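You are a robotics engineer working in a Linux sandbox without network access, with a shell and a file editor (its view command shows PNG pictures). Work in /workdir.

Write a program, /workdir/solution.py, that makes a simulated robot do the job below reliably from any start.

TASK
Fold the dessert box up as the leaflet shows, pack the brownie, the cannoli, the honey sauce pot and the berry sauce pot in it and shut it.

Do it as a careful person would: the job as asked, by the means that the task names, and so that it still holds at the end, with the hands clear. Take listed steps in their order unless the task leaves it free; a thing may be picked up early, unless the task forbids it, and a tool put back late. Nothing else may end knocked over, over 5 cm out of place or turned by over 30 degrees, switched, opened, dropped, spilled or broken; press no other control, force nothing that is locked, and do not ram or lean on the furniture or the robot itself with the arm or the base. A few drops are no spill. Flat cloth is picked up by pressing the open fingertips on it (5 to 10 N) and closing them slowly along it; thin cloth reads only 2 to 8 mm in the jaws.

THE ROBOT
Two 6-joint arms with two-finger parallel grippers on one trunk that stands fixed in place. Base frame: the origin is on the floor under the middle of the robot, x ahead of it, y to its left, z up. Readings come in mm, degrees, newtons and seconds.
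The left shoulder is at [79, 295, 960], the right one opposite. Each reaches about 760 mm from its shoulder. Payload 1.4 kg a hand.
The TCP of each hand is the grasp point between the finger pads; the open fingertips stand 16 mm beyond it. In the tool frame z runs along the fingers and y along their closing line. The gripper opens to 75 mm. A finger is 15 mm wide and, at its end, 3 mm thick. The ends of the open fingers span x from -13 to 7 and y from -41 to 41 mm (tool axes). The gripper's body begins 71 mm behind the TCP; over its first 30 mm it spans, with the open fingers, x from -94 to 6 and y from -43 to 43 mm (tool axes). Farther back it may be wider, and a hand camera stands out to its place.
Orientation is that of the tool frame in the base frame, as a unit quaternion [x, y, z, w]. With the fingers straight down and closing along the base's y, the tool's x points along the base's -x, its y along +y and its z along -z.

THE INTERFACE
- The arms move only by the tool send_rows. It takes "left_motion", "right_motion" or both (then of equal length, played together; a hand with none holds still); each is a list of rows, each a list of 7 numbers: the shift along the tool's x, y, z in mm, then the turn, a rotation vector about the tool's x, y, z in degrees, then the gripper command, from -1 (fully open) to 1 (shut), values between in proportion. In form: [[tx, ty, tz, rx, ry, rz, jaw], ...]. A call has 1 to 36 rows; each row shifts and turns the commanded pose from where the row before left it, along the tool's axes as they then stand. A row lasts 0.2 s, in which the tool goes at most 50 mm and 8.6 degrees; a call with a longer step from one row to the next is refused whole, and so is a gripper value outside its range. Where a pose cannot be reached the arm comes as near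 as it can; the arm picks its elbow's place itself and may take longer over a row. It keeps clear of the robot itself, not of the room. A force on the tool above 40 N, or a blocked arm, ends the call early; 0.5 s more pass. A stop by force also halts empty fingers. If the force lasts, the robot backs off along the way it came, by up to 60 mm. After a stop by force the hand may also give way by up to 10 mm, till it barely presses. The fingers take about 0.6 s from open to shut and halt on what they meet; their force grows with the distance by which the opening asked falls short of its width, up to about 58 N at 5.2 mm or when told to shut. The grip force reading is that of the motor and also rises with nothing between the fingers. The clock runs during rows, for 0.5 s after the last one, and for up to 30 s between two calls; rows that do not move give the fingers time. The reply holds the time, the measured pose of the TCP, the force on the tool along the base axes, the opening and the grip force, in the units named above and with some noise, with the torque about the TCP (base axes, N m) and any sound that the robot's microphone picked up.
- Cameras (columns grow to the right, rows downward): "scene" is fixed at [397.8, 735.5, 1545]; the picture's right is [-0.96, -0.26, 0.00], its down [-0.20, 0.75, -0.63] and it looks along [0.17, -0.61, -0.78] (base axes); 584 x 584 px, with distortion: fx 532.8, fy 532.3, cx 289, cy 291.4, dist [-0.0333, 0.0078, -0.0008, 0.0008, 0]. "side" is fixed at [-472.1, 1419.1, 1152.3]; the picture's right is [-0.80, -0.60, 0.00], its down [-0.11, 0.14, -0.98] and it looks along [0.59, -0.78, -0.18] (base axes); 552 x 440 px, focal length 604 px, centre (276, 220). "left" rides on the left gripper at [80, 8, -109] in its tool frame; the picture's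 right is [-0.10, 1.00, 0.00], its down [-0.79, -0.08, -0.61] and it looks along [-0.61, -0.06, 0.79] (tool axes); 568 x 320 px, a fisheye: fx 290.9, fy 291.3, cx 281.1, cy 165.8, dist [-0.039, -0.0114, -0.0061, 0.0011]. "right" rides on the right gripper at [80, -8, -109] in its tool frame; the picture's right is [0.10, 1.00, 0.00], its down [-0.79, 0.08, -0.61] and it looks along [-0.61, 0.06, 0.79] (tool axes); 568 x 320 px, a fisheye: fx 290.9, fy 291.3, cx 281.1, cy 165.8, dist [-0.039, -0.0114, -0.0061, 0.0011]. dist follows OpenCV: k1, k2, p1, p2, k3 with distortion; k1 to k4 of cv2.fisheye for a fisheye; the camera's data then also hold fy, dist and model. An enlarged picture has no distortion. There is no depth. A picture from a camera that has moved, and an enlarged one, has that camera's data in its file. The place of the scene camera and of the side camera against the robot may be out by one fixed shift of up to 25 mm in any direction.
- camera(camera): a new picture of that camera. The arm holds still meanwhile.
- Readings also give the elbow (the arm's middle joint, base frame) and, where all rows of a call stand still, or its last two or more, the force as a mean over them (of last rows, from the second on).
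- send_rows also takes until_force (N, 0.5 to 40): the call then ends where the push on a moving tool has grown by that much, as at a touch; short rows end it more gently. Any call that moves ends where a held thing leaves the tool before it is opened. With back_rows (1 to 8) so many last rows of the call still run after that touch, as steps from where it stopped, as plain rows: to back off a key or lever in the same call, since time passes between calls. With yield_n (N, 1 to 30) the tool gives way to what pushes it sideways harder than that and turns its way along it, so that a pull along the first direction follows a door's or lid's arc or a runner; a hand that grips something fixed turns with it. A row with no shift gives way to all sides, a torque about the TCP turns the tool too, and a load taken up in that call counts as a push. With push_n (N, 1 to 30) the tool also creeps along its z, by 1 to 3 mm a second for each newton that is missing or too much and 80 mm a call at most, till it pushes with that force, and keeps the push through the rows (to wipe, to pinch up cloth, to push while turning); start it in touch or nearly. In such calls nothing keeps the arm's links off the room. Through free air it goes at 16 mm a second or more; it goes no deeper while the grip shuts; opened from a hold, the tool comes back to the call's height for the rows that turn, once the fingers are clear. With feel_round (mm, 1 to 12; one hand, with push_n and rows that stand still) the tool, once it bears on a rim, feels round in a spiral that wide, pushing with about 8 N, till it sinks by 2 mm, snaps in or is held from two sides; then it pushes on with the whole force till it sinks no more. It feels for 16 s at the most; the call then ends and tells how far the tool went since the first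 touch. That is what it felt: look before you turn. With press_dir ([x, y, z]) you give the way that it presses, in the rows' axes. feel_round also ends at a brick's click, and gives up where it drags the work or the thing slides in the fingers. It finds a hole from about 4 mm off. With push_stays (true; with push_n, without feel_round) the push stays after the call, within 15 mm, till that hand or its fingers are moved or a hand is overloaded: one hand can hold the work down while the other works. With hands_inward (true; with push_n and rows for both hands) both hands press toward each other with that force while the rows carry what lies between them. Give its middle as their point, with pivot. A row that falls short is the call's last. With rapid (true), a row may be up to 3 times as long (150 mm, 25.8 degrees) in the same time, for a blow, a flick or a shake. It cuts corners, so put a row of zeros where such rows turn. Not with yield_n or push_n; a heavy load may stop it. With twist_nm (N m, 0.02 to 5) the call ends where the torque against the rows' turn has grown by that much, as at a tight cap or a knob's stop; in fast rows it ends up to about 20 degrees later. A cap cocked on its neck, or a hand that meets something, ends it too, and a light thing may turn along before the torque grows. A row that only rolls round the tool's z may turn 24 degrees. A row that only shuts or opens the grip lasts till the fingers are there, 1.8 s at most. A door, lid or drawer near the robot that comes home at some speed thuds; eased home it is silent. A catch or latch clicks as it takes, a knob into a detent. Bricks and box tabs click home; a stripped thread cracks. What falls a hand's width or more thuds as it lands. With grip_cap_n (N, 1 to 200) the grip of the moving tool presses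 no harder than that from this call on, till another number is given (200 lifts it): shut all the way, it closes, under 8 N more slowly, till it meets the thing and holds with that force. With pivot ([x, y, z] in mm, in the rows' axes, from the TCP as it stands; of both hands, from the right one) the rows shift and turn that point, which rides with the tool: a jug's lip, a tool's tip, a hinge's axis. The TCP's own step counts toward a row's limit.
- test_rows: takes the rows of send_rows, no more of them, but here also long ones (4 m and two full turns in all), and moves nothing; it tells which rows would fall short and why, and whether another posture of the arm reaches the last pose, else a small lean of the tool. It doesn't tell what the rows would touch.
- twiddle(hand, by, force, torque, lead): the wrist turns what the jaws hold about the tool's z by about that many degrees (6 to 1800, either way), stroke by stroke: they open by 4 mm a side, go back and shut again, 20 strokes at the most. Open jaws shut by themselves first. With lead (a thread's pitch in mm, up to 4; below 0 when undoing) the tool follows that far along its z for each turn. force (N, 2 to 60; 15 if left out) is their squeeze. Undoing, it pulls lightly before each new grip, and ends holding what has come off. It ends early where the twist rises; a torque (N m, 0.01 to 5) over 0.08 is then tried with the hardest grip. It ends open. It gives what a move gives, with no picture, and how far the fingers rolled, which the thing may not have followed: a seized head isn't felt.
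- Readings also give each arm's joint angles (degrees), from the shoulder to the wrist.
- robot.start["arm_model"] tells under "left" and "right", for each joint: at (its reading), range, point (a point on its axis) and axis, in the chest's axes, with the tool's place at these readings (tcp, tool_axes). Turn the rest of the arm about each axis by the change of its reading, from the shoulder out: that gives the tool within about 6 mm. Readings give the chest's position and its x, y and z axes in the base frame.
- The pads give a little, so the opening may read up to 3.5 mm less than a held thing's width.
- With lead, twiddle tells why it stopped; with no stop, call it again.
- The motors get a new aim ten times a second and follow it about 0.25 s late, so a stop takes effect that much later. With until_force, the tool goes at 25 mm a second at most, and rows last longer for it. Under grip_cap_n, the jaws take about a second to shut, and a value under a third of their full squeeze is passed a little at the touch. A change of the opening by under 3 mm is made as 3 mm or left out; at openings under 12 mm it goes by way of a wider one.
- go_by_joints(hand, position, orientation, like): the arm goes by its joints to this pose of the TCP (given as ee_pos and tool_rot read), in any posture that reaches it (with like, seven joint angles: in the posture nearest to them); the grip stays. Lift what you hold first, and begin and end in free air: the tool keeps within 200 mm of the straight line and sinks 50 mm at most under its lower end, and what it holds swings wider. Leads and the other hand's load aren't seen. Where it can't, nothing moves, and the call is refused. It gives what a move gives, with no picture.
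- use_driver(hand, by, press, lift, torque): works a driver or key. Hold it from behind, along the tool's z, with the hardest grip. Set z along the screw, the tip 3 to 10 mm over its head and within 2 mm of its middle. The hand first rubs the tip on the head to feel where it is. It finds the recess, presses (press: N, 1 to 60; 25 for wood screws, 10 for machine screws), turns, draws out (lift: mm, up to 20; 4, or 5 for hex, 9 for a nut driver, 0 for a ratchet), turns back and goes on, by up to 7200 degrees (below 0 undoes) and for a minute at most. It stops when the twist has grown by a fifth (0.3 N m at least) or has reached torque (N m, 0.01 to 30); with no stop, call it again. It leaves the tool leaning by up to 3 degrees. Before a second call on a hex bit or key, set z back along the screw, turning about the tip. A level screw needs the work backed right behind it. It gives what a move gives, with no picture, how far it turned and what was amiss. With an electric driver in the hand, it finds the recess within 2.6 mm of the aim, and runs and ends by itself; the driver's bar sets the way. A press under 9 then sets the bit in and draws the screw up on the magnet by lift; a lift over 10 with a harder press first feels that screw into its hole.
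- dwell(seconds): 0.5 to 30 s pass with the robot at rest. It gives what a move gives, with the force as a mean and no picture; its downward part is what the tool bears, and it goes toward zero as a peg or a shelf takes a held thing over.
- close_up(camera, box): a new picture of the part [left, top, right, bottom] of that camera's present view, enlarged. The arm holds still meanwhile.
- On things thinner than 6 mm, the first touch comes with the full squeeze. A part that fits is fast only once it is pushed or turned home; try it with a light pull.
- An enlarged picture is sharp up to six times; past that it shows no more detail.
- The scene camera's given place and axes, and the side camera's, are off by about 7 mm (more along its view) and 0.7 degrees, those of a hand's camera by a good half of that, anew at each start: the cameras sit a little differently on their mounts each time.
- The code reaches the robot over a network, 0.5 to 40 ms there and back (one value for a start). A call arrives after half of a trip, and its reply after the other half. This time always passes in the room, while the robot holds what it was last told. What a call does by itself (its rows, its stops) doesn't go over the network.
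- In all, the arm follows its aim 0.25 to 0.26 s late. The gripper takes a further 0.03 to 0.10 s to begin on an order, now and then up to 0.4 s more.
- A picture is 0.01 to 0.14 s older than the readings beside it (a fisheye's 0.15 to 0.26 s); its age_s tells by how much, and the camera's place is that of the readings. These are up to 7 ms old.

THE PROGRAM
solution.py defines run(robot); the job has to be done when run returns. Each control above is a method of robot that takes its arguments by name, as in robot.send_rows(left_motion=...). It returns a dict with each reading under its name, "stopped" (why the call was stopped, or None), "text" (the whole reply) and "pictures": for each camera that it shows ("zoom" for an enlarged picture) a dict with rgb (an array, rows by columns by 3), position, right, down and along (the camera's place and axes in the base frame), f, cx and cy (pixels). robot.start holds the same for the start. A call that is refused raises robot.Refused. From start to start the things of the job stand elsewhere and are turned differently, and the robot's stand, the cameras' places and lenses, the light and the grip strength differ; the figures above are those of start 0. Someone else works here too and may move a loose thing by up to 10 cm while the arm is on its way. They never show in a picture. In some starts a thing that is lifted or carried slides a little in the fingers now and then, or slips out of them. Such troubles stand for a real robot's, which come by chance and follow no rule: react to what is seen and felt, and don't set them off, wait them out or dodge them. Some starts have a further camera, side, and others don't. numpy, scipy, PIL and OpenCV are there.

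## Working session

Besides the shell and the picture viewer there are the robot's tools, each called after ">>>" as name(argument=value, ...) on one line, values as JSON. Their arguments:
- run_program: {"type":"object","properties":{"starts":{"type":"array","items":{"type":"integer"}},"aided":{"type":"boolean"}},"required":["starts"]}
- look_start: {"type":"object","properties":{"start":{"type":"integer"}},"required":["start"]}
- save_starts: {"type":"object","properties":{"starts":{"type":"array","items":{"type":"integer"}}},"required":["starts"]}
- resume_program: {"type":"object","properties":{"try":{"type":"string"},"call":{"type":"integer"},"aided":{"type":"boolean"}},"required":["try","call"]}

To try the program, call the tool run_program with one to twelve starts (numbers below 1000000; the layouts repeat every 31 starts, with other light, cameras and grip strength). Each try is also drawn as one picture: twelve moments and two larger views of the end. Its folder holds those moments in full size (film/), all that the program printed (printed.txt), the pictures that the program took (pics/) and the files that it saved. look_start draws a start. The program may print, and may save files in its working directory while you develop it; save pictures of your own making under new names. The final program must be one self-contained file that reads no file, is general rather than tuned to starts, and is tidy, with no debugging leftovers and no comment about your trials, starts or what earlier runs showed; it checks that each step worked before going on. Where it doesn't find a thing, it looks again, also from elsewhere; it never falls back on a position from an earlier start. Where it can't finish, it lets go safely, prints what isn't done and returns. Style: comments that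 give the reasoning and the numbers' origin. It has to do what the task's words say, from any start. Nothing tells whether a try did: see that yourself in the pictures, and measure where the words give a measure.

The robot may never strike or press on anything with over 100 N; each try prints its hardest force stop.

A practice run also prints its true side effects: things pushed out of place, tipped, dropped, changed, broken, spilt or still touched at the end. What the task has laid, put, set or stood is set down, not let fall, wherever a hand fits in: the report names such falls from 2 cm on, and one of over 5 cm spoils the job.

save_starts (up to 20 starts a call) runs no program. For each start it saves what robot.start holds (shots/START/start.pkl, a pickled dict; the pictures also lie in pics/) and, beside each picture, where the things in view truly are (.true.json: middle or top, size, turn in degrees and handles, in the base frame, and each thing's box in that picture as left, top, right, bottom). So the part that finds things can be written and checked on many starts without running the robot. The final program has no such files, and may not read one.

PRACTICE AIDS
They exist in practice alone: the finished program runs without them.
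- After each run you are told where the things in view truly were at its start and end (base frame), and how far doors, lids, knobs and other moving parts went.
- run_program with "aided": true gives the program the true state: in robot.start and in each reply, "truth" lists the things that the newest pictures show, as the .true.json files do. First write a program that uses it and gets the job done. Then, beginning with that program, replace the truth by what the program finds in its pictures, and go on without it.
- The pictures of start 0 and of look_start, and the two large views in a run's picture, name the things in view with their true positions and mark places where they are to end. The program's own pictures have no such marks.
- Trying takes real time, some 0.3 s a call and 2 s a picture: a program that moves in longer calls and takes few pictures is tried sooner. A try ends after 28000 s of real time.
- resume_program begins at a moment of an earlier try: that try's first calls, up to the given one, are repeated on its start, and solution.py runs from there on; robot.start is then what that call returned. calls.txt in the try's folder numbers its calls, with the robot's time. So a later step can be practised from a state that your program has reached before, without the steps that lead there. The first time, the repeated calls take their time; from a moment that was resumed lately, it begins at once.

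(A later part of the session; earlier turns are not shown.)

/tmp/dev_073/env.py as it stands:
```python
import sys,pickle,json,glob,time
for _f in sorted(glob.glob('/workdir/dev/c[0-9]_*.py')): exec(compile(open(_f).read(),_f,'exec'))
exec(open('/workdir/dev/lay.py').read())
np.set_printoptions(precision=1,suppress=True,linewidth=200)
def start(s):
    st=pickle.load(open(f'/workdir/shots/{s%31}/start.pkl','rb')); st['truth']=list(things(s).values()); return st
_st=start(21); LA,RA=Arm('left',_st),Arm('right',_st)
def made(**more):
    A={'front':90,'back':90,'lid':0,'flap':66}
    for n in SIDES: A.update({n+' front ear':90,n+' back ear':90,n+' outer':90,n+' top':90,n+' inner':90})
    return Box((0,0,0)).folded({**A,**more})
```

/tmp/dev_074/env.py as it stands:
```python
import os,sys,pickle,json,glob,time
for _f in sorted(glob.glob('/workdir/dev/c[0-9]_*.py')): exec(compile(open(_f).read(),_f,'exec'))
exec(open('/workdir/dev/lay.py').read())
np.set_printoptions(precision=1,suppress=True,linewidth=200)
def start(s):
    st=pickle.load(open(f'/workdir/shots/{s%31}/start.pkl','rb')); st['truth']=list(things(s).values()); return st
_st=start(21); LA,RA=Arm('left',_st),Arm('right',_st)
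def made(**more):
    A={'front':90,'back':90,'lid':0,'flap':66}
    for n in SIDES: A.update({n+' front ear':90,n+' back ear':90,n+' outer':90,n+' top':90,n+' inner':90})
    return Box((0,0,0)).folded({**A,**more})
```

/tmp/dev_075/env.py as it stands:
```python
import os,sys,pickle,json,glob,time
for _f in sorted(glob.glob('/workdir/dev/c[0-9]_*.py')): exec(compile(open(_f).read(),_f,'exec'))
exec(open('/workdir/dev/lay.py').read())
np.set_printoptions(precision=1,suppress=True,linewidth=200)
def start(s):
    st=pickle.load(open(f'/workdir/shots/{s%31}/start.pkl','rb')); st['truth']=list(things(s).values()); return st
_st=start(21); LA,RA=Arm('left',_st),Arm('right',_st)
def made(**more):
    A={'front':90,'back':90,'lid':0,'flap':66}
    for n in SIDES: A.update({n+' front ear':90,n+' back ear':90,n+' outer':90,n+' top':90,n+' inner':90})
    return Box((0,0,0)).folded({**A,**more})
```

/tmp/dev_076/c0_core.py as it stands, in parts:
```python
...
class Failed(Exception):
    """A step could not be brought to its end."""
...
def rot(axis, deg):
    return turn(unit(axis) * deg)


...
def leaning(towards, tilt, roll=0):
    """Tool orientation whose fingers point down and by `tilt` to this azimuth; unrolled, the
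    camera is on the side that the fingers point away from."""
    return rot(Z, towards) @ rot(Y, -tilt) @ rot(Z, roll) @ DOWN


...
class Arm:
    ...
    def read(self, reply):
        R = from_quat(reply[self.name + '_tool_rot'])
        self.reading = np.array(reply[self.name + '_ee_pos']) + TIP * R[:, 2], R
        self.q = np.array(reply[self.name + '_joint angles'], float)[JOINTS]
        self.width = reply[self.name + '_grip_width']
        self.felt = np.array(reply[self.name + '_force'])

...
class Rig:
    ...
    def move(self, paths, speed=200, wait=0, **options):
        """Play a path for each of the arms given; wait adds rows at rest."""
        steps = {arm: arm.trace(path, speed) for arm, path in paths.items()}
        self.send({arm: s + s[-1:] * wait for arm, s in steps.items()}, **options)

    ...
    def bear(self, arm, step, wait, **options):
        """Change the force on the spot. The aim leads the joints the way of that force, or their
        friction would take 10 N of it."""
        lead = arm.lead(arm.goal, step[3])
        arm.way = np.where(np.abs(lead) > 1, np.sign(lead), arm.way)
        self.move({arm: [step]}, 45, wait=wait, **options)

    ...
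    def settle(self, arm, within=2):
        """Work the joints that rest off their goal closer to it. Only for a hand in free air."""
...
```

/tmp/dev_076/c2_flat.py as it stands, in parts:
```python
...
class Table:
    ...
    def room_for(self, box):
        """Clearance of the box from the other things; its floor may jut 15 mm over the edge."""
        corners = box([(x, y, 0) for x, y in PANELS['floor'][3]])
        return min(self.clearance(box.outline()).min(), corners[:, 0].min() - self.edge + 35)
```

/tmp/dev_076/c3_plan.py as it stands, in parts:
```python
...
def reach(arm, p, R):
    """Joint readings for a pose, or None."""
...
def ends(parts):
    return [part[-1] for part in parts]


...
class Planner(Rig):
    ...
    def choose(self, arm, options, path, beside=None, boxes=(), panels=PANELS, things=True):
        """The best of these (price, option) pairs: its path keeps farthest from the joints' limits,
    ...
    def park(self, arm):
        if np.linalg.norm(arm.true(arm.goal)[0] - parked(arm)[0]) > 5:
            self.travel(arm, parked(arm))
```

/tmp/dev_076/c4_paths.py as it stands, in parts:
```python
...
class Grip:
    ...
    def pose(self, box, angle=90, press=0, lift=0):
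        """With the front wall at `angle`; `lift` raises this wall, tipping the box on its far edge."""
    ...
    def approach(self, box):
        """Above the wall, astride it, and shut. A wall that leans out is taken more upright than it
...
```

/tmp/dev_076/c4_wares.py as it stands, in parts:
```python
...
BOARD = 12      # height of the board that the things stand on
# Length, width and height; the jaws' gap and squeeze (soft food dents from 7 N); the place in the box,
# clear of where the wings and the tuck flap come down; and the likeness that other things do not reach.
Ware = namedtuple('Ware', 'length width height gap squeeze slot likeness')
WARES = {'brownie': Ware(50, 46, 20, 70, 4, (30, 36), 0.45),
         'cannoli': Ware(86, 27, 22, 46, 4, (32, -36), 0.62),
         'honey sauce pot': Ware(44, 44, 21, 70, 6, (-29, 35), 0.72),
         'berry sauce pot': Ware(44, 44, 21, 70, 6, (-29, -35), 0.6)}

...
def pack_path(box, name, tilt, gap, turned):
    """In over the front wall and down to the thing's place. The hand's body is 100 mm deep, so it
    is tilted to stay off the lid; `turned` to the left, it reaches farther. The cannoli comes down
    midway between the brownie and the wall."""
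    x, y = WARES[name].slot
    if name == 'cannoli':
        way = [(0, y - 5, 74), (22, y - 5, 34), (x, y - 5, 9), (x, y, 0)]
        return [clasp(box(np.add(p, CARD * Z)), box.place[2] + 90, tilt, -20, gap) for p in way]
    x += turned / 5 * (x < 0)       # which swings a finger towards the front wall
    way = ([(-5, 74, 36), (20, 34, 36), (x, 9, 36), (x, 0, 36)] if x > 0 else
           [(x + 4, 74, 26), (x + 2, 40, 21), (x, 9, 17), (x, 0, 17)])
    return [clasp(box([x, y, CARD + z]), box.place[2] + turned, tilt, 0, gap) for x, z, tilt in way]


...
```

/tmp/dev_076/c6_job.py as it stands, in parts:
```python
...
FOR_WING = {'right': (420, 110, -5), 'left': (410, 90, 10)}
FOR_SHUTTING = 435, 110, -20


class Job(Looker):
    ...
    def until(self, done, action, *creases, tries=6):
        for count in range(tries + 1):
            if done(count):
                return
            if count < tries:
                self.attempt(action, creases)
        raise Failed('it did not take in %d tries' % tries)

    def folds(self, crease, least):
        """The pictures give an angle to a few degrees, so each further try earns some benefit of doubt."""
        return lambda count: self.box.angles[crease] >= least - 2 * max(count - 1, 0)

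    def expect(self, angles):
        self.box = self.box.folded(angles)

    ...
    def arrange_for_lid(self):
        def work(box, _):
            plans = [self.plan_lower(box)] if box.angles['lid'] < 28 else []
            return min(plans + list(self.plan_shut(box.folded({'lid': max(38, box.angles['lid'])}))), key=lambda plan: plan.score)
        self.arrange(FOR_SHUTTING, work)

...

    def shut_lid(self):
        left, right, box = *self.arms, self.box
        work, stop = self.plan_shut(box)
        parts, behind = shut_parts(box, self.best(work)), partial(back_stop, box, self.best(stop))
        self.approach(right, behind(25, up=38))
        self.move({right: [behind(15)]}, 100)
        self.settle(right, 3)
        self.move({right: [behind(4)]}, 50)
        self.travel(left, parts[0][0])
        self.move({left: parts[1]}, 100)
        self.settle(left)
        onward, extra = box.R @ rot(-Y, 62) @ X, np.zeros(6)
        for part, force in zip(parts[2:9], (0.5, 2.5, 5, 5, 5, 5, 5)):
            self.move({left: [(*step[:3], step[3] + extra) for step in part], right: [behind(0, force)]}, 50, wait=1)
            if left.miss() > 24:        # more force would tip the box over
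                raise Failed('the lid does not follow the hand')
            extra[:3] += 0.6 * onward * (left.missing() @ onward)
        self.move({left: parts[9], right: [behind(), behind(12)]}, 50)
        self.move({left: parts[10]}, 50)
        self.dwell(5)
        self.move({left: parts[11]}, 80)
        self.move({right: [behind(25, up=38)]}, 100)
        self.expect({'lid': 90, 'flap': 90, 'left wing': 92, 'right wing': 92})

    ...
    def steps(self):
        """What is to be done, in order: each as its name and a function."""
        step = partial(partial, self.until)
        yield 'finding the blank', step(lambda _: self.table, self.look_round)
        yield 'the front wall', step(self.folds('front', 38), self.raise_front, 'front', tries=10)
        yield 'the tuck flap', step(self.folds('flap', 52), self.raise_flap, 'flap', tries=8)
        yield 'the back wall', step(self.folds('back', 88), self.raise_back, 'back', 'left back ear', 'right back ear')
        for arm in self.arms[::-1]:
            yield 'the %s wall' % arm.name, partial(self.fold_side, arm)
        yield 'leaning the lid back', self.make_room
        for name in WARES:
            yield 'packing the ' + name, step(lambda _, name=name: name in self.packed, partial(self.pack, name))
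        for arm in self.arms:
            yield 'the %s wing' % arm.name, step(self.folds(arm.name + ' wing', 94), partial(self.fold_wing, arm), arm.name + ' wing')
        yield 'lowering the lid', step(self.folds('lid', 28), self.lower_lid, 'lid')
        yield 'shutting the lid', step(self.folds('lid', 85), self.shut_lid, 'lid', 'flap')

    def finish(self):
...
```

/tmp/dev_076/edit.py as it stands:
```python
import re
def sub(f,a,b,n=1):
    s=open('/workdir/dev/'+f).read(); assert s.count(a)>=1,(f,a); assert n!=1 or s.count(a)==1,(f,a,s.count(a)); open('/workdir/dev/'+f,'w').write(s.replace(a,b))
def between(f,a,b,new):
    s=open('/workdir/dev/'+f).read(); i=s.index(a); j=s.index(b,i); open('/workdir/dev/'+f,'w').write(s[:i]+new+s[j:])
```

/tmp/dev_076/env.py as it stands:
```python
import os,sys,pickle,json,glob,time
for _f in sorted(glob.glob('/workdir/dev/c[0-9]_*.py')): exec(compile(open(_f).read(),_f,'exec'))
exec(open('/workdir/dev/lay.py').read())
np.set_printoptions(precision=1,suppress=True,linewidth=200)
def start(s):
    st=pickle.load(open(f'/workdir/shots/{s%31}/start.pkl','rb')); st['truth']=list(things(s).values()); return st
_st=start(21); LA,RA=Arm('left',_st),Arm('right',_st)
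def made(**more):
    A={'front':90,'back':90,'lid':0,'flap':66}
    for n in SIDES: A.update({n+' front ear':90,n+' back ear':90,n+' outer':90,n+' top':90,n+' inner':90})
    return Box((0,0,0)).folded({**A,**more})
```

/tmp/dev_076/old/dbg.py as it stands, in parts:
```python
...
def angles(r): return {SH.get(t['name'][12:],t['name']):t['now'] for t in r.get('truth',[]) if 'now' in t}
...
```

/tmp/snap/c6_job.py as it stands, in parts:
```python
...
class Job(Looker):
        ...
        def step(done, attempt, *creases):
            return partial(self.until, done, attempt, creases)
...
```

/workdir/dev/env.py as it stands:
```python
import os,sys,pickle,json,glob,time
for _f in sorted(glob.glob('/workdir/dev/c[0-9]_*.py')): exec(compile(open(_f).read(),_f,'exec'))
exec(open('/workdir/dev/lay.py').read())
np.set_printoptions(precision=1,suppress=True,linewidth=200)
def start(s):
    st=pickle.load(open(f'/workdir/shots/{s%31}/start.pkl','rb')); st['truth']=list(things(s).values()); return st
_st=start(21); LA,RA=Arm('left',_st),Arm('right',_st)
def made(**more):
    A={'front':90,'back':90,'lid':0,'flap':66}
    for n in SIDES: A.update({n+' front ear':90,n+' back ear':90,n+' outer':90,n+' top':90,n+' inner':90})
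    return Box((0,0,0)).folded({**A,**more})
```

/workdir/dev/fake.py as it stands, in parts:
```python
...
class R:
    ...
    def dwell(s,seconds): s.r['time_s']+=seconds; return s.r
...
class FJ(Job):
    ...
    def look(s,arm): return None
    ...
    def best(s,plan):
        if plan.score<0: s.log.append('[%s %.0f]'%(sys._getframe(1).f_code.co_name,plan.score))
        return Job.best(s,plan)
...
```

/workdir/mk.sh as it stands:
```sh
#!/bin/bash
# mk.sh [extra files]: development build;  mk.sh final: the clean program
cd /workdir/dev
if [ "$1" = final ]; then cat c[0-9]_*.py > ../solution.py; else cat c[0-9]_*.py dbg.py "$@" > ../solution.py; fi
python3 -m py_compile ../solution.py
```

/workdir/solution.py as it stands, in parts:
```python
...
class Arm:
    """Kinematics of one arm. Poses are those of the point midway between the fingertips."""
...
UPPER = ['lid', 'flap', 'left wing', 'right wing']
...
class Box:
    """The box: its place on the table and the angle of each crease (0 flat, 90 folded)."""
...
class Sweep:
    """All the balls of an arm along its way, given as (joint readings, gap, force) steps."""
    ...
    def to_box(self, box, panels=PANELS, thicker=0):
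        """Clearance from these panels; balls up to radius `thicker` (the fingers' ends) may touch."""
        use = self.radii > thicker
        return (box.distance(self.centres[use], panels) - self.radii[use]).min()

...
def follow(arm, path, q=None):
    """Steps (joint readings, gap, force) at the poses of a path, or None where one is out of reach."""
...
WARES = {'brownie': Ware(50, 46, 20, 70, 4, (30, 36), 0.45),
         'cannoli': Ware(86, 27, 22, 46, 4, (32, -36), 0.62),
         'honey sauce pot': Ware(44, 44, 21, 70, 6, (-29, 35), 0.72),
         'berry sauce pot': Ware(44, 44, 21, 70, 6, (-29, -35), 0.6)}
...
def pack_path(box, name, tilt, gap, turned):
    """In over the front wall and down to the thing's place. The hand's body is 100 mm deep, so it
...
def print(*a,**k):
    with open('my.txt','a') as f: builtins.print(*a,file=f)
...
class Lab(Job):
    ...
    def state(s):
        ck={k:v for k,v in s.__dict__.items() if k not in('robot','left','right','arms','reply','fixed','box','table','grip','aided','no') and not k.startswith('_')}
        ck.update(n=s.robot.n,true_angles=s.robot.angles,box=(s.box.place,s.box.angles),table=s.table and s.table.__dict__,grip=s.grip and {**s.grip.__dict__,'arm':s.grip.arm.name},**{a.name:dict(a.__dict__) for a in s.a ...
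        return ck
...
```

```bash
cd /workdir; cat > /tmp/ed.py <<'E'
exec(open('/workdir/dev/edit.py').read())
W,P,J='/workdir/dev/c4_wares.py','/workdir/dev/c4_paths.py','/workdir/dev/c6_job.py'
sub(W,"""# Length, width and height; the jaws' gap and squeeze (soft food dents from 7 N); the place in the box,
# clear of where the wings and the tuck flap come down; and the likeness that other things do not reach.
""","""# Length, width and height; the jaws' gap and squeeze (soft food dents from 7 N); the place in the box;
# and the likeness that other things do not reach. The tuck flap reaches to the floor at x = -61 and
# would stand on a pot there; things land up to 10 mm off their places, so the pots keep 18 mm from it.
""")
sub(W,"(30, 36), 0.45","(33, 36), 0.45"); sub(W,"(-29, 35), 0.72","(-21, 35), 0.72"); sub(W,"(-29, -35), 0.6","(-18, -35), 0.6")
open(P,'a').write('''

def press_parts(box, option):
    """The shut fingers come down on the lid, three quarters of the way from its hinge, and press it
    home. They keep well inside the rim, on which they would only bear without moving the lid."""
    def at(lid, force=0, up=0):
        return box.pose(np.array([64, 0, 65.4 + up]) + rot(-Y, lid) @ [3, 0, 92], leaning(*option), 0, None, -force * Z)
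    lid = min(box.angles['lid'], 90)
    return [[at(lid, up=60)], [at(lid, up=18)], [at(lid), at(90, 7)], [at(90, 14)], [at(90), at(90, up=60), at(90, up=135)]]
''')
sub(J,"""    def shut_lid(self):
        left, right, box = *self.arms, self.box
""","""    def press_lid(self):
        arm, options = self.left, [(abs(a + 30) / 15 + abs(tilt - 15) / 10, (a, tilt)) for a in (0, -30, -60) for tilt in (5, 15, 30)]
        plan = self.choose(arm, options, lambda o: ends(press_parts(self.box, o)))
        above, over, down, (press,), away = press_parts(self.box, self.best(plan))
        self.park(self.right)
        self.approach(arm, above[0])
        self.move({arm: over}, 100)
        self.settle(arm, 3)
        self.move({arm: down}, 40)
        self.bear(arm, press, 1)
        self.dwell(3)
        self.move({arm: away}, 80)
        self.expect({'lid': 90, 'flap': 90})

    def shut_lid(self):
        \"\"\"The lid alone springs back by 30 degrees. So one that rests at 68 or more is held by its flap,
        which is inside the front wall already; it only needs pressing.\"\"\"
        if self.box.angles['lid'] >= 68:
            return self.press_lid()
        if self.places and self.table.room_for(self.box) < 25:      # each try slides the box a little
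            self.arrange_for_lid()
        left, right, box = *self.arms, self.box
""")
sub(J,"""        yield 'lowering the lid', step(self.folds('lid', 28), self.lower_lid, 'lid')
        yield 'shutting the lid', step(self.folds('lid', 85), self.shut_lid, 'lid', 'flap')
""","""        # Lowering the lid only eases the shutting, so less will do after each try. Shut is shut, though.
        yield 'lowering the lid', step(lambda count: self.box.angles['lid'] >= 28 - 4 * count, self.lower_lid, 'lid')
        yield 'shutting the lid', step(lambda _: self.box.angles['lid'] >= 86, self.shut_lid, 'lid', 'flap')
""")
sub(J,"""                return
            if count < tries:
""","""                return
            if self.reply['time_s'] > PATIENCE:
                raise Failed('the time is up')
            if count < tries:
""")
sub(J,"FOR_SHUTTING = 435, 110, -20\n","FOR_SHUTTING = 435, 110, -20\nPATIENCE = 1140     # seconds on the robot's clock, after which no further try is begun\n")
E
python3 /tmp/ed.py && ./mk.sh && grep -n "time_s" dev/fake.py; cat dev/fake.py | tail -50; grep -n "self.attempt(" dev/c*.py
```

```text
    def go_by_joints(s,**k): return s.r
    def dwell(s,seconds): s.r['time_s']+=seconds; return s.r
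Arm.missing=lambda s:np.zeros(3)
Arm.pose=lambda s:s.true(s.goal)[:2]
EDGE=[340,190,240,190,240,240,240,290,190,190,190,290,290,290,340,190,290,340,240,240,290,240,340,240,190,240,290,240,290,290,240]
def fake_table(s,box):
    st=start(s); T=things(s); vs=[View(st['pictures'][c]) for c in ('scene','left','right')]; vs=[v for v in vs if fit_camera(v,box)]
    blue=np.any([sort_colours(from_above(v),v.parting)[0] for v in vs],0)
    c,h,br=[np.array(T[k]['centre'][:2]) for k in('cannoli','honey sauce pot','brownie')]; yaw=T['cannoli']['yaw']; u=np.array([-sin(yaw),cos(yaw)]); u*=np.sign(u@(h-c)); mid=c+u*112
    x,y=GRID[...,0],GRID[...,1]; d=GRID[...,:2]-mid; board=(np.abs(d@u)<154)&(np.abs(d@[u[1],-u[0]])<74); e=EDGE[s%31]
    blue=(blue|((x<e+390)&(y>mid[1]-100)&(y<box.p[1]+330))|((x<e+330)&(y>-300))|((x<e+490)&(y>mid[1]+150)&(y<box.p[1]+200)))&~board&(x>=e)
    return Table(blue,box)
class FJ(Job):
    def look_round(s):
        t=things(s.no)['dessert box']; s.box=Box((*t['centre'][:2],t['yaw']+90)); s.move({a:[parked(a)] for a in s.arms},240); s.table=fake_table(s.no,s.box); s.mounts={'scene':0}
    def sense(s,creases=(),stay=False):
        if s.box.angles['back']>92 and 'back' not in creases: s.expect({'back':88})
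    def look(s,arm): return None
    def enlarged(s,*a): return 1
    def spot(s,name,*a):
        t=things(s.no)[name]; s.wares[name]=np.array([*t['centre'][:2],752.]),t['yaw']; s.mounts={'scene':0}; return True
    def site(s,liked,rate):
        t=time.time(); sc={}
        def r(b):
            v=rate(b); sc[tuple(b.place)]=v[0]
            if V: print('   ',b.place,round(max(v[0],-99)),round(s.table.room_for(b)),'%.1fs'%(time.time()-t))
            return v
        out=Job.site(s,liked,r); v=sc[tuple(out[0])]; room=s.table.room_for(s.box.at(out[0]))
        if V or v<2 or room<10 or np.abs(out[0]-s.box.place).max()>1: s.log.append('%s(%d,%d,%d):%.0f/%.0f n%d'%(s.stepname,*out[0],v,room,len(sc)))
        return out
    def best(s,plan):
        if plan.score<0: s.log.append('[%s %.0f]'%(sys._getframe(1).f_code.co_name,plan.score))
        return Job.best(s,plan)
    def drag(s,p): s.log.append('DRAG%d'%(s.box.place[0]-p[0])); Job.drag(s,p)
    def take(s,g): s.log.append(g.arm.name[0].upper()+str((g.wall[0],g.side,g.along,round(g.at))).replace(' ','').replace("'",'')); Job.take(s,g)
    def carry(s,w):
        m=min(map(s.table.room_for,w))
        if m<2: s.log.append('{route %.0f}'%m)
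        Job.carry(s,w)
def go(no):
    r=R(start(no)); r.job=j=FJ(r); j.no=no; j.log=[]; t=time.time()
    for name,step in j.steps():
        j.stepname=''.join(w[0] for w in name.split() if w!='the')
        if V: print(name,flush=True)
        try: step()
        except Failed as e: j.log.append('FAILED %s: %s'%(name,e)); break
    j.finish(); import resource; print(no,'%ds %dcpu %dMB'%(r.r['time_s'],time.time()-t,resource.getrusage(0).ru_maxrss/1024),*j.log,flush=True)
if __name__=='__main__':
    for a in sys.argv[1:]:
        if a!='v': go(int(a))
dev/c6_job.py:46:                self.attempt(action, creases)
dev/c6_job.py:475:            self.attempt(partial(self.lean_lid, arm), ['lid'] if self.locked else ['back', 'lid'])
dev/c6_job.py:479:                self.attempt(partial(self.roll_side, arm), [outer])
dev/c6_job.py:481:                self.attempt(partial(self.fold_ear, arm, out[0]), [ears[out[0]]])
dev/c6_job.py:483:                self.attempt(partial(self.lift_side, arm), [outer])
dev/c6_job.py:512:                self.attempt(partial(self.lean_lid, self.left), ['lid'])
Traceback (most recent call last):
  File "/tmp/ed.py", line 3, in <module>
    sub(W,"""# Length, width and height; the jaws' gap and squeeze (soft food dents from 7 N); the place in the box,
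    ~~~^^^^^^^^^^^^^^^^^^^^^^^^^^^^^^^^^^^^^^^^^^^^^^^^^^^^^^^^^^^^^^^^^^^^^^^^^^^^^^^^^^^^^^^^^^^^^^^^^^^^^^^^^^^^^
    # clear of where the wings and the tuck flap come down; and the likeness that other things do not reach.
    ^^^^^^^^^^^^^^^^^^^^^^^^^^^^^^^^^^^^^^^^^^^^^^^^^^^^^^^^^^^^^^^^^^^^^^^^^^^^^^^^^^^^^^^^^^^^^^^^^^^^^^^^
    ...<2 lines>...
    # would stand on a pot there; things land up to 10 mm off their places, so the pots keep 18 mm from it.
    ^^^^^^^^^^^^^^^^^^^^^^^^^^^^^^^^^^^^^^^^^^^^^^^^^^^^^^^^^^^^^^^^^^^^^^^^^^^^^^^^^^^^^^^^^^^^^^^^^^^^^^^
    """)
    ^^^^
  File "<string>", line 3, in sub
FileNotFoundError: [Errno 2] No such file or directory: '/workdir/dev//workdir/dev/c4_wares.py'
```

```bash
cd /workdir; python3 - <<'E'
s=open('/tmp/ed.py').read().replace("'/workdir/dev/c4_wares.py','/workdir/dev/c4_paths.py','/workdir/dev/c6_job.py'","'c4_wares.py','c4_paths.py','c6_job.py'").replace("open(P,'a')","open('/workdir/dev/'+P,'a')")
a=s.index('sub(J,"""                return\n'); b=s.index('sub(J,"FOR_SHUTTING')
s=s[:a]+'''sub(J,"""        self.options, self.places = self.tries.setdefault(repr(action), ([], []))
""","""        if self.reply['time_s'] > PATIENCE:
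            raise Failed('the time is up')
        self.options, self.places = self.tries.setdefault(repr(action), ([], []))
""")
'''+s[b:]
open('/tmp/ed.py','w').write(s)
f=open('dev/fake.py').read()
f=f.replace("    def look(s,arm): return None\n","""    def look(s,arm): return None
    def shut_lid(s):
        first=s.box.angles['lid']<68; t=s.reply['time_s']; Job.shut_lid(s)
        if first: s.expect({'lid':78,'flap':100})
        else: s.log.append('pressed %.0fs %s'%(s.reply['time_s']-t,s.options[-1]))
    def plan_drop(s,name,box,tilt=15):
        p=Job.plan_drop(s,name,box,tilt)
        if sys._getframe(1).f_code.co_name=='pack': s.log.append('%s:%d:%.0f/%s'%(name[:2],tilt,max(p.score,-99),p.option))
        return p
""")
open('dev/fake.py','w').write(f)
E
python3 /tmp/ed.py && ./mk.sh && export OMP_NUM_THREADS=1 OPENBLAS_NUM_THREADS=1 && (timeout 130 python3 dev/fake.py 25 28 1 30 > /tmp/f1 2>&1 & timeout 130 python3 dev/fake.py 24 27 3 29 > /tmp/f2 2>&1; wait); cat /tmp/f1 /tmp/f2 | cut -c1-700
```

```text
25 645s 16cpu 137MB tf(385,146,50):12/60 n2 L(f,-1,-25,50) rw(420,215,-4):17/144 n2 R(f,1,25,-35) L(f,1,-25,65) lw(410,90,4):19/134 n5 R(r,-1,35,-15) br:32:-14/0 ca:12:-10/0 ho:17:-12/0 be:17:-12/0 R(r,-1,35,-15) L(f,-1,-35,50) ll(435,110,-20):12/135 n2 pressed 19s (-30, 15)
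  FAKE travel right ['travel', 'approach'] [ -1.  55. 349.]
28 677s 57cpu 148MB tf(400,186,56):-3/18 n22 L(f,-1,0,35) bw(400,186,56):-3/18 n10 [raise_back -3] rw(450,295,-16):12/73 n13 L(f,-1,15,50) L(f,1,-25,50) rw(425,130,11):8/19 n35 R(r,-1,35,-15) pb(415,130,45):12/33 n4 L(f,-1,-25,35) br:32:-14/0 ca:12:-10/0 ho:17:-12/0 be:17:-12/0 lw(410,110,16):18/21 n6 R(r,-1,35,-15) L(f,-1,-25,35) ll(435,170,-20):12/71 n37 pressed 19s (-30, 15)
  FAKE travel right ['travel', 'approach'] [ -1.  51. 374.]
1 681s 25cpu 148MB tf(385,186,50):15/30 n5 rw(435,295,-16):10/90 n12 L(f,-1,15,35) L(f,1,-25,65) rw(410,130,5):11/36 n2 R(r,-1,35,-15) pb(445,110,33):13/28 n2 L(f,-1,-25,35) br:32:-14/0 ca:12:-10/0 ho:17:-12/0 be:17:-12/0 R(r,-1,35,-15) rw(420,110,-5):17/42 n2 L(f,-1,-35,50) ll(435,150,-20):12/71 n19 R(f,1,25,-35) pressed 19s (-30, 15)
  FAKE travel right ['travel', 'approach'] [ -1.  51. 374.]
30 681s 23cpu 148MB tf(385,186,50):15/26 n4 rw(435,295,-16):10/90 n12 L(f,-1,15,35) L(f,1,-25,65) rw(410,130,5):11/36 n2 R(r,-1,35,-15) pb(445,110,33):13/28 n2 L(f,-1,-25,35) br:32:-14/0 ca:12:-10/0 ho:17:-12/0 be:17:-12/0 R(r,-1,35,-15) rw(420,110,-5):17/42 n2 L(f,-1,-35,50) ll(435,150,-20):12/71 n19 R(f,1,25,-35) pressed 19s (-30, 15)
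24 672s 21cpu 137MB tf(385,146,50):12/42 n2 R(f,1,25,-65) rw(435,235,-10):11/86 n20 R(f,1,25,-50) L(f,1,-25,65) rw(410,130,5):11/87 n2 R(r,-1,35,-15) pb(415,50,27):13/28 n3 L(f,-1,-25,35) br:32:-14/0 ca:12:-10/0 ho:17:-12/0 be:17:-12/0 R(r,-1,35,-15) rw(420,110,-5):17/98 n2 L(f,-1,-35,50) ll(435,110,-20):12/87 n2 pressed 19s (-30, 15)
27 624s 13cpu 148MB tf(370,126,50):14/45 n3 rw(420,215,-4):13/115 n2 R(f,1,25,-35) L(f,1,-25,65) lw(410,90,4):19/118 n5 R(r,-1,35,-15) br:32:-14/0 ca:12:-10/0 ho:17:-12/0 be:17:-12/0 R(r,-1,35,-15) L(f,-1,-35,50) ll(435,110,-20):12/135 n2 pressed 19s (-30, 15)
3 649s 22cpu 158MB tf(385,146,50):12/53 n2 rw(450,235,-4):17/100 n29 L(f,-1,0,35) L(f,1,-25,65) rw(410,130,5):11/79 n2 R(r,-1,35,-15) pb(415,30,15):16/25 n2 L(f,-1,-25,35) br:32:-14/0 ca:12:-10/0 ho:17:-12/0 be:17:-12/0 R(r,-1,35,-15) rw(420,110,-5):17/99 n2 L(f,-1,-35,50) ll(435,110,-20):12/116 n2 pressed 19s (-30, 15)
29 657s 17cpu 158MB tf(400,166,50):13/23 n5 rw(420,215,-10):12/68 n5 R(f,1,25,-35) L(f,1,-25,65) rw(410,130,5):11/80 n2 R(r,-1,35,-15) pb(415,50,27):13/31 n3 L(f,-1,-25,35) br:32:-14/0 ca:12:-10/0 ho:17:-12/0 be:17:-12/0 R(r,-1,35,-15) rw(420,110,-5):17/90 n2 L(f,-1,-35,50) ll(435,110,-20):12/83 n2 pressed 19s (-30, 15)
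```

```bash
cd /workdir; cat > /tmp/cl.py <<'E'
exec(open('/workdir/dev/env.py').read())
import pickle
st=pickle.load(open('/workdir/runs/076_start132/state.pkl','rb')); log=pickle.load(open('/workdir/runs/076_start132/log.pkl','rb'))
e=[e for e in log if e['where'][0][0]=='pack'][0]; box=Box(e['believed'],e['bangles']); arm=Arm('right',st['start']); print({k:round(v) for k,v in box.angles.items() if k in UPPER+['back']})
for name,tilts,xs in (('brownie',(24,32,40),(30,33)),('honey sauce pot',(7,17,27),(-29,-21)),('berry sauce pot',(7,17,27),(-29,-18))):
    for tilt in tilts:
        o=[]
        for x in xs:
            WARES[name]=WARES[name]._replace(slot=(x,WARES[name].slot[1])); sw=Sweep(arm,follow(arm,pack_path(box,name,tilt,WARES[name].width+11,0)))
            o.append('x=%d upper %.0f back %.0f front %.0f'%(x,sw.to_box(box,UPPER),sw.to_box(box,['back']),sw.to_box(box,['front'])))
        print(name,tilt,*o,sep=' | ')
E
python3 /tmp/cl.py; ./mk.sh final; python3 -c "import ast;ast.parse(open('solution.py').read())"; python3 -m pyflakes solution.py 2>/dev/null; wc solution.py; grep -n -i -E "pickle|open\(|truth|trial|start [0-9]|debug|imwrite|PATIENCE" solution.py
```

```text
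{'back': 89, 'lid': -13, 'flap': 60, 'left wing': 0, 'right wing': -1}
brownie | 24 | x=30 upper 8 back 17 front 34 | x=33 upper 5 back 14 front 31
brownie | 32 | x=30 upper 8 back 17 front 34 | x=33 upper 5 back 14 front 31
brownie | 40 | x=30 upper 8 back 17 front 34 | x=33 upper 5 back 14 front 31
honey sauce pot | 7 | x=-29 upper 17 back 40 front 10 | x=-21 upper 10 back 36 front 18
honey sauce pot | 17 | x=-29 upper 17 back 40 front 10 | x=-21 upper 10 back 36 front 18
honey sauce pot | 27 | x=-29 upper 17 back 40 front 10 | x=-21 upper 10 back 36 front 18
berry sauce pot | 7 | x=-29 upper 15 back 40 front 10 | x=-18 upper 4 back 34 front 21
berry sauce pot | 17 | x=-29 upper 15 back 40 front 10 | x=-18 upper 4 back 34 front 21
berry sauce pot | 27 | x=-29 upper 15 back 40 front 10 | x=-18 upper 4 back 34 front 21
  2513  18790 137393 solution.py
891:def seek_angles(evidence, box, expected, trials):
894:    names = list(trials[0])
895:    values = np.array([[trial[name] for name in names] for trial in trials])
896:    scores = np.array([sum(e.score(shape) for e in evidence) for shape in (Shape(box.folded(trial)) for trial in trials)])
900:    return box.folded(trials[best]), scores[~apart].max() - scores[apart].max(initial=-np.inf)
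1777:PATIENCE = 1140     # seconds on the robot's clock, after which no further try is begun
1794:        if self.reply['time_s'] > PATIENCE:
```

```bash
cd /workdir; cat >> /tmp/cl.py <<'E'
print()
for name in ('honey sauce pot','berry sauce pot','brownie'):
  for x in ((-29,-21,-18) if 'pot' in name else (30,33)):
    WARES[name]=WARES[name]._replace(slot=(x,WARES[name].slot[1])); path=pack_path(box,name,17,WARES[name].width+11,0)
    print(name,x,[[round(Sweep(arm,follow(arm,[p])).to_box(box,[k])) for k in ('lid','flap')] for p in path])
E
python3 /tmp/cl.py | tail -9; grep -h "attempt" runs/076_start*/my.txt | grep -o "lid=-[0-9]*" | sort | uniq -c | tr '\n' ' '; sed -n '/def make_room/,/def plan_drop/p' dev/c6_job.py | head -24
```

```text
honey sauce pot -29 [[61, 21], [45, 31], [33, 17], [31, 20]]
honey sauce pot -21 [[53, 14], [38, 23], [25, 10], [23, 13]]
honey sauce pot -18 [[50, 11], [35, 20], [22, 7], [20, 10]]
berry sauce pot -29 [[61, 21], [45, 29], [33, 15], [31, 18]]
berry sauce pot -21 [[53, 14], [38, 21], [25, 7], [23, 10]]
berry sauce pot -18 [[50, 11], [35, 18], [22, 4], [20, 8]]
brownie 30 [[60, 22], [26, 27], [10, 22], [8, 24]]
brownie 33 [[60, 22], [26, 27], [7, 19], [5, 21]]
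      1 lid=-10       3 lid=-11       3 lid=-12       1 lid=-15       4 lid=-16       1 lid=-5     def make_room(self):
        """The tuck flap hangs over the box, in the way of the wrist; so the lid is leant back for packing."""
        for _ in range(2):
            if self.box.angles['lid'] > -9:
                self.attempt(partial(self.lean_lid, self.left), ['lid'])

    def plan_drop(self, name, box, tilt=15):
```

```bash
cd /workdir; python3 - <<'E'
exec(open('/workdir/dev/edit.py').read())
sub('c4_wares.py',"[(x + 4, 74, 26), (x + 2, 40, 21), (x, 9, 17), (x, 0, 17)]","[(x + 2, 74, 27), (x + 1, 40, 23), (x, 9, 20), (x, 0, 20)]")
sub('c4_wares.py',"(-18, -35), 0.6","(-19, -35), 0.6")
E
./mk.sh; sed -i 's/(-29,-18))/(-29,-19))/' /tmp/cl.py; python3 /tmp/cl.py | sed -n '5p;8p'; export OMP_NUM_THREADS=1 OPENBLAS_NUM_THREADS=1; (timeout 60 python3 dev/fake.py 27 25 > /tmp/f1 2>&1 & timeout 60 python3 dev/fake.py 29 24 > /tmp/f2 2>&1; wait); cat /tmp/f1 /tmp/f2 | cut -c1-400; ./mk.sh final; python3 -c "
import solution; print(solution.run, solution.PATIENCE, solution.WARES['honey sauce pot'].slot)"; grep -c "Lab\|pickle" solution.py; cp solution.py /tmp/solution_B.py; tail -32 solution.py
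```

```text
honey sauce pot | 7 | x=-29 upper 25 back 46 front 7 | x=-21 upper 17 back 41 front 15
berry sauce pot | 7 | x=-29 upper 24 back 46 front 7 | x=-19 upper 14 back 40 front 17
27 624s 13cpu 137MB tf(370,126,50):14/45 n3 rw(420,215,-4):13/115 n2 R(f,1,25,-35) L(f,1,-25,65) lw(410,90,4):19/118 n5 R(r,-1,35,-15) br:32:-14/0 ca:12:-10/0 ho:17:-12/0 be:17:-12/0 R(r,-1,35,-15) L(f,-1,-35,50) ll(435,110,-20):12/135 n2 pressed 19s (-30, 15)
25 645s 15cpu 148MB tf(385,146,50):12/60 n2 L(f,-1,-25,50) rw(420,215,-4):17/144 n2 R(f,1,25,-35) L(f,1,-25,65) lw(410,90,4):19/134 n5 R(r,-1,35,-15) br:32:-14/0 ca:12:-10/0 ho:17:-12/0 be:17:-12/0 R(r,-1,35,-15) L(f,-1,-35,50) ll(435,110,-20):12/135 n2 pressed 19s (-30, 15)
29 656s 18cpu 137MB tf(400,166,50):13/23 n5 rw(420,215,-10):12/68 n5 R(f,1,25,-35) L(f,1,-25,65) rw(410,130,5):11/80 n2 R(r,-1,35,-15) pb(415,70,15):16/60 n2 L(f,-1,-25,35) br:32:-14/0 ca:12:-10/0 ho:17:-12/0 be:17:-12/0 R(r,-1,35,-15) L(f,-1,-25,35) ll(435,110,-20):12/83 n2 pressed 19s (-30, 15)
24 670s 20cpu 149MB tf(385,146,50):12/42 n2 R(f,1,25,-65) rw(435,235,-10):11/86 n20 R(f,1,25,-50) L(f,1,-25,65) rw(410,130,5):11/87 n2 R(r,-1,35,-15) pb(415,70,15):16/53 n2 L(f,-1,-25,35) br:32:-14/0 ca:12:-10/0 ho:17:-12/0 be:17:-12/0 R(r,-1,35,-15) L(f,-1,-25,35) ll(435,110,-20):12/87 n2 pressed 19s (-30, 15)
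<function run at 0x7f86aeb80900> 1140 (-21, 35)
0
        for arm in self.arms[::-1]:
            yield 'the %s wall' % arm.name, partial(self.fold_side, arm)
        yield 'leaning the lid back', self.make_room
        for name in WARES:
            yield 'packing the ' + name, step(lambda _, name=name: name in self.packed, partial(self.pack, name))
        for arm in self.arms:
            yield 'the %s wing' % arm.name, step(self.folds(arm.name + ' wing', 94), partial(self.fold_wing, arm), arm.name + ' wing')
        # Lowering the lid only eases the shutting, so less will do after each try. Shut is shut, though.
        yield 'lowering the lid', step(lambda count: self.box.angles['lid'] >= 28 - 4 * count, self.lower_lid, 'lid')
        yield 'shutting the lid', step(lambda _: self.box.angles['lid'] >= 86, self.shut_lid, 'lid', 'flap')

    def finish(self):
        """Let go of everything and take the hands away."""
        for action in (self.release, self.free_hands, partial(self.park, self.left), partial(self.park, self.right)):
            try:
                action()
            except (Failed, self.robot.Refused) as why:
                print('taking the hands away:', why)


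def run(robot):
    job = Job(robot)
    steps = list(job.steps())
    for i, (name, step) in enumerate(steps):
        try:
            step()
        except (Failed, robot.Refused) as why:
            print('Stopped (%s). Not done: %s.' % (why, ', '.join(name for name, _ in steps[i:])))
            break
    else:
        print('The box is folded, packed and shut.')
    job.finish()
```

```bash
cd /workdir; python3 -c "
import pickle; s=pickle.load(open('runs/076_start132/state.pkl','rb'))['start']; print(s['time_s'])"; cmp solution.py /tmp/solution_B.py
```

```text
0.0
```

>>> run_program(starts=[178,179,180,181,182,183,184,185,186,187,188,189], aided=false)

```text
start 178: the program ran to its end; ended at 998 s after 584 calls; force stops 2, the hardest at 40 N; side effects: none; picture: runs/077_start178/film.png
truly, at the start (base frame, mm): dessert box middle [383.0, 190.0, 741.0], turned -104.0 degrees; brownie middle [496.0, -208.0, 762.0], turned -7.0 degrees; dessert box inside top [387.0, 189.0, 743.0], turned -104.0 degrees; cannoli middle [485.0, -133.0, 763.0], turned 5.0 degrees; honey sauce pot middle [463.0, -284.0, 762.0], turned 1.0 degrees; berry sauce pot middle [519.0, -348.0, 762.0], turned 1.0 degrees; dessert box right front ear middle [260.0, 88.0, 741.0], turned to -0.0 degrees (shut 90.0, open 0.0); dessert box right wall top middle [342.0, 23.0, 741.0], turned to 0.0 degrees (shut 90.0, open 0.0); dessert box right outer wall middle [351.0, 58.0, 741.0], turned to 0.0 degrees (shut 90.0, open 0.0); dessert box right inner wall middle [334.0, -11.0, 741.0], turned to 0.0 degrees (shut 90.0, open 0.0); dessert box front wall middle [290.0, 213.0, 741.0], turned to 0.0 degrees (shut 90.0, open 0.0); dessert box right back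 ear middle [445.0, 43.0, 741.0], turned to 0.0 degrees (shut 90.0, open 0.0); dessert box back wall middle [477.0, 167.0, 741.0], turned to -0.0 degrees (shut 90.0, open 0.0); dessert box right lid wing middle [542.0, 31.0, 741.0], turned to 0.0 degrees (shut 90.0, open 0.0); dessert box left front ear middle [322.0, 338.0, 741.0], turned to -0.0 degrees (shut 90.0, open 0.0); dessert box left outer wall middle [416.0, 322.0, 741.0], turned to 0.0 degrees (shut 90.0, open 0.0)
truly, at the end (base frame, mm): dessert box middle [431.0, 121.0, 741.0], turned -112.0 degrees; brownie middle [476.0, 149.0, 753.0], turned -19.0 degrees; dessert box inside top [435.0, 120.0, 743.0], turned -112.0 degrees; cannoli middle [453.0, 74.0, 754.0], turned 69.0 degrees; honey sauce pot middle [421.0, 168.0, 753.0], turned -21.0 degrees; berry sauce pot middle [397.0, 98.0, 753.0], turned -11.0 degrees; dessert box left front ear middle [435.0, 228.0, 773.0], turned to 89.6 degrees (shut 90.0, open 0.0); dessert box left wall top middle [468.0, 215.0, 806.0], turned to 93.6 degrees (shut 90.0, open 0.0); dessert box left outer wall middle [469.0, 218.0, 774.0], turned to 89.6 degrees (shut 90.0, open 0.0); dessert box left inner wall middle [467.0, 211.0, 774.0], turned to 85.8 degrees (shut 90.0, open 0.0); dessert box left lid wing middle [464.0, 202.0, 780.0], turned to 102.3 degrees (shut 90.0, open 0.0); dessert board middle [487.0, -243.0, 746.0], turned 1.0 degrees; dessert box front wall middle [372.0, 145.0, 774.0], turned to 89.3 degrees (shut 90.0, open 0.0); dessert box tuck flap middle [375.0, 144.0, 773.0], turned to 88.1 degrees (shut 90.0, open 0.0); dessert box left back ear middle [501.0, 202.0, 772.0], turned to 89.6 degrees (shut 90.0, open 0.0); dessert box lid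 middle [432.0, 121.0, 804.0], turned to 91.5 degrees (shut 90.0, open 0.0)
truly, parts that move: dessert box right front ear turns from 90 (shut) to 0 (open) degrees: -0 at the start, -0 to 143.8 on the way, 89.6 at the end; dessert box right wall top turns from 90 (shut) to 0 (open) degrees: 0 at the start, -0.4 to 93.9 on the way, 92.2 at the end; dessert box right outer wall turns from 90 (shut) to 0 (open) degrees: 0 at the start, -0.1 to 90.4 on the way, 89.6 at the end; dessert box right inner wall turns from 90 (shut) to 0 (open) degrees: 0 at the start, 0 to 116.2 on the way, 87.1 at the end; dessert box front wall turns from 90 (shut) to 0 (open) degrees: 0 at the start, 0 to 112.6 on the way, 89.3 at the end; dessert box right back ear turns from 90 (shut) to 0 (open) degrees: 0 at the start, -78.8 to 158.1 on the way, 89.6 at the end; dessert box back wall turns from 90 (shut) to 0 (open) degrees: -0 at the start, -0.1 to 162.5 on the way, 90.6 at the end; dessert box right lid wing turns from 90 (shut) to 0 (open) degrees: 0 at the start, 0 to 172 on the way, 102.4 at the end
trying again: stopped in row 3 (left hand): the force on the tool passed its limit at 40 N (the readings are from after the stop); the commanded pose is now the measured one
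trying again: stopped in row 3 (left hand): the force on the tool passed its limit at 40 N (the readings are from after the stop); the commanded pose is now the measured one
The box is folded, packed and shut.

start 179: the program ran to its end; ended at 976 s after 580 calls; force stops 1, the hardest at 40 N; side effects: none; picture: runs/077_start179/film.png
truly, at the start (base frame, mm): dessert box middle [316.0, 212.0, 741.0], turned -112.0 degrees; brownie middle [421.0, -176.0, 762.0], turned -99.0 degrees; dessert box inside top [319.0, 211.0, 743.0], turned -112.0 degrees; cannoli middle [496.0, -167.0, 763.0], turned -87.0 degrees; honey sauce pot middle [347.0, -140.0, 762.0], turned -91.0 degrees; berry sauce pot middle [281.0, -194.0, 762.0], turned -91.0 degrees; dessert box right outer wall middle [265.0, 86.0, 741.0], turned to 0.0 degrees (shut 90.0, open 0.0); dessert box right back ear middle [357.0, 57.0, 741.0], turned to 0.0 degrees (shut 90.0, open 0.0); dessert box right wall top middle [252.0, 52.0, 741.0], turned to 0.0 degrees (shut 90.0, open 0.0); dessert board middle [386.0, -166.0, 746.0], turned -91.0 degrees; dessert box right inner wall middle [239.0, 20.0, 741.0], turned to 0.0 degrees (shut 90.0, open 0.0); dessert box back wall middle [405.0, 177.0, 741.0], turned to -0.0 degrees (shut 90.0, open 0.0); dessert box right front ear middle [180.0, 128.0, 741.0], turned to -0.0 degrees (shut 90.0, open 0.0); dessert box right lid wing middle [452.0, 33.0, 741.0], turned to 0.0 degrees (shut 90.0, open 0.0); dessert box front wall middle [226.0, 248.0, 741.0], turned to 0.0 degrees (shut 90.0, open 0.0); dessert box lid middle [494.0, 142.0, 741.0], turned to -0.0 degrees (shut 90.0, open 0.0)
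truly, at the end (base frame, mm): dessert box middle [387.0, 114.0, 741.0], turned -97.0 degrees; brownie middle [423.0, 151.0, 753.0], turned -94.0 degrees; dessert box inside top [391.0, 114.0, 743.0], turned -97.0 degrees; cannoli middle [419.0, 76.0, 754.0], turned -97.0 degrees; honey sauce pot middle [372.0, 157.0, 753.0], turned -126.0 degrees; berry sauce pot middle [369.0, 86.0, 753.0], turned -151.0 degrees; dessert box left wall top middle [399.0, 214.0, 806.0], turned to 92.5 degrees (shut 90.0, open 0.0); dessert box left front ear middle [364.0, 218.0, 773.0], turned to 89.6 degrees (shut 90.0, open 0.0); dessert box left outer wall middle [399.0, 217.0, 774.0], turned to 89.6 degrees (shut 90.0, open 0.0); dessert box left inner wall middle [398.0, 210.0, 774.0], turned to 86.9 degrees (shut 90.0, open 0.0); dessert box left lid wing middle [398.0, 201.0, 780.0], turned to 102.3 degrees (shut 90.0, open 0.0); dessert box left back ear middle [434.0, 209.0, 772.0], turned to 89.6 degrees (shut 90.0, open 0.0); dessert board middle [386.0, -166.0, 746.0], turned -91.0 degrees; dessert box front wall middle [323.0, 122.0, 774.0], turned to 89.3 degrees (shut 90.0, open 0.0); dessert box tuck flap middle [326.0, 122.0, 773.0], turned to 88.1 degrees (shut 90.0, open 0.0); dessert box lid middle [387.0, 114.0, 804.0], turned to 91.5 degrees (shut 90.0, open 0.0)
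truly, parts that move: dessert box right outer wall turns from 90 (shut) to 0 (open) degrees: 0 at the start, -0.1 to 90.4 on the way, 89.6 at the end; dessert box right back ear turns from 90 (shut) to 0 (open) degrees: 0 at the start, -78.3 to 158.6 on the way, 89.6 at the end; dessert box right wall top turns from 90 (shut) to 0 (open) degrees: 0 at the start, -0.4 to 98.8 on the way, 92.2 at the end; dessert box right inner wall turns from 90 (shut) to 0 (open) degrees: 0 at the start, 0 to 111.7 on the way, 87.2 at the end; dessert box back wall turns from 90 (shut) to 0 (open) degrees: -0 at the start, -0.2 to 162.3 on the way, 90.6 at the end; dessert box right front ear turns from 90 (shut) to 0 (open) degrees: -0 at the start, -0 to 137.5 on the way, 89.6 at the end; dessert box right lid wing turns from 90 (shut) to 0 (open) degrees: 0 at the start, -0.1 to 172 on the way, 102.2 at the end; dessert box front wall turns from 90 (shut) to 0 (open) degrees: 0 at the start, 0 to 117.8 on the way, 89.3 at the end
trying again: the finger has slipped off the edge of the card
trying again: the front wall has not come up
trying again: stopped in row 3 (left hand): the force on the tool passed its limit at 40 N (the readings are from after the stop); the commanded pose is now the measured one
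trying again: the finger has slipped off the edge of the card
The box is folded, packed and shut.

start 180: the program ran to its end; ended at 977 s after 593 calls; force stops 2, the hardest at 40 N; side effects: none; picture: runs/077_start180/film.png
truly, at the start (base frame, mm): dessert box middle [365.0, 120.0, 741.0], turned -97.0 degrees; brownie middle [402.0, -265.0, 762.0], turned 85.0 degrees; dessert box inside top [369.0, 119.0, 743.0], turned -97.0 degrees; cannoli middle [328.0, -278.0, 763.0], turned 97.0 degrees; honey sauce pot middle [479.0, -297.0, 762.0], turned 93.0 degrees; berry sauce pot middle [541.0, -239.0, 762.0], turned 93.0 degrees; dessert box right front ear middle [255.0, 3.0, 741.0], turned to -0.0 degrees (shut 90.0, open 0.0); dessert board middle [438.0, -273.0, 746.0], turned 93.0 degrees; dessert box right outer wall middle [349.0, -15.0, 741.0], turned to 0.0 degrees (shut 90.0, open 0.0); dessert box front wall middle [269.0, 131.0, 741.0], turned to 0.0 degrees (shut 90.0, open 0.0); dessert box right wall top middle [345.0, -51.0, 741.0], turned to 0.0 degrees (shut 90.0, open 0.0); dessert box right inner wall middle [341.0, -86.0, 741.0], turned to 0.0 degrees (shut 90.0, open 0.0); dessert box right back ear middle [445.0, -19.0, 741.0], turned to 0.0 degrees (shut 90.0, open 0.0); dessert box back wall middle [461.0, 109.0, 741.0], turned to -0.0 degrees (shut 90.0, open 0.0); dessert box left front ear middle [285.0, 258.0, 741.0], turned to -0.0 degrees (shut 90.0, open 0.0); dessert box left outer wall middle [380.0, 255.0, 741.0], turned to 0.0 degrees (shut 90.0, open 0.0)
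truly, at the end (base frame, mm): dessert box middle [421.0, 110.0, 741.0], turned -113.0 degrees; brownie middle [461.0, 132.0, 753.0], turned 67.0 degrees; dessert box inside top [425.0, 108.0, 743.0], turned -113.0 degrees; cannoli middle [440.0, 62.0, 756.0], turned -112.0 degrees; honey sauce pot middle [406.0, 157.0, 753.0], turned 69.0 degrees; berry sauce pot middle [384.0, 90.0, 753.0], turned 62.0 degrees; dessert board middle [438.0, -273.0, 746.0], turned 93.0 degrees; dessert box left front ear middle [427.0, 216.0, 773.0], turned to 89.6 degrees (shut 90.0, open 0.0); dessert box left wall top middle [460.0, 202.0, 806.0], turned to 93.3 degrees (shut 90.0, open 0.0); dessert box left outer wall middle [461.0, 205.0, 774.0], turned to 89.6 degrees (shut 90.0, open 0.0); dessert box left inner wall middle [458.0, 199.0, 774.0], turned to 86.1 degrees (shut 90.0, open 0.0); dessert box left lid wing middle [455.0, 190.0, 780.0], turned to 102.3 degrees (shut 90.0, open 0.0); dessert box front wall middle [362.0, 135.0, 774.0], turned to 89.4 degrees (shut 90.0, open 0.0); dessert box tuck flap middle [365.0, 133.0, 773.0], turned to 88.1 degrees (shut 90.0, open 0.0); dessert box left back ear middle [492.0, 189.0, 772.0], turned to 89.6 degrees (shut 90.0, open 0.0); dessert box lid middle [422.0, 110.0, 804.0], turned to 91.5 degrees (shut 90.0, open 0.0)
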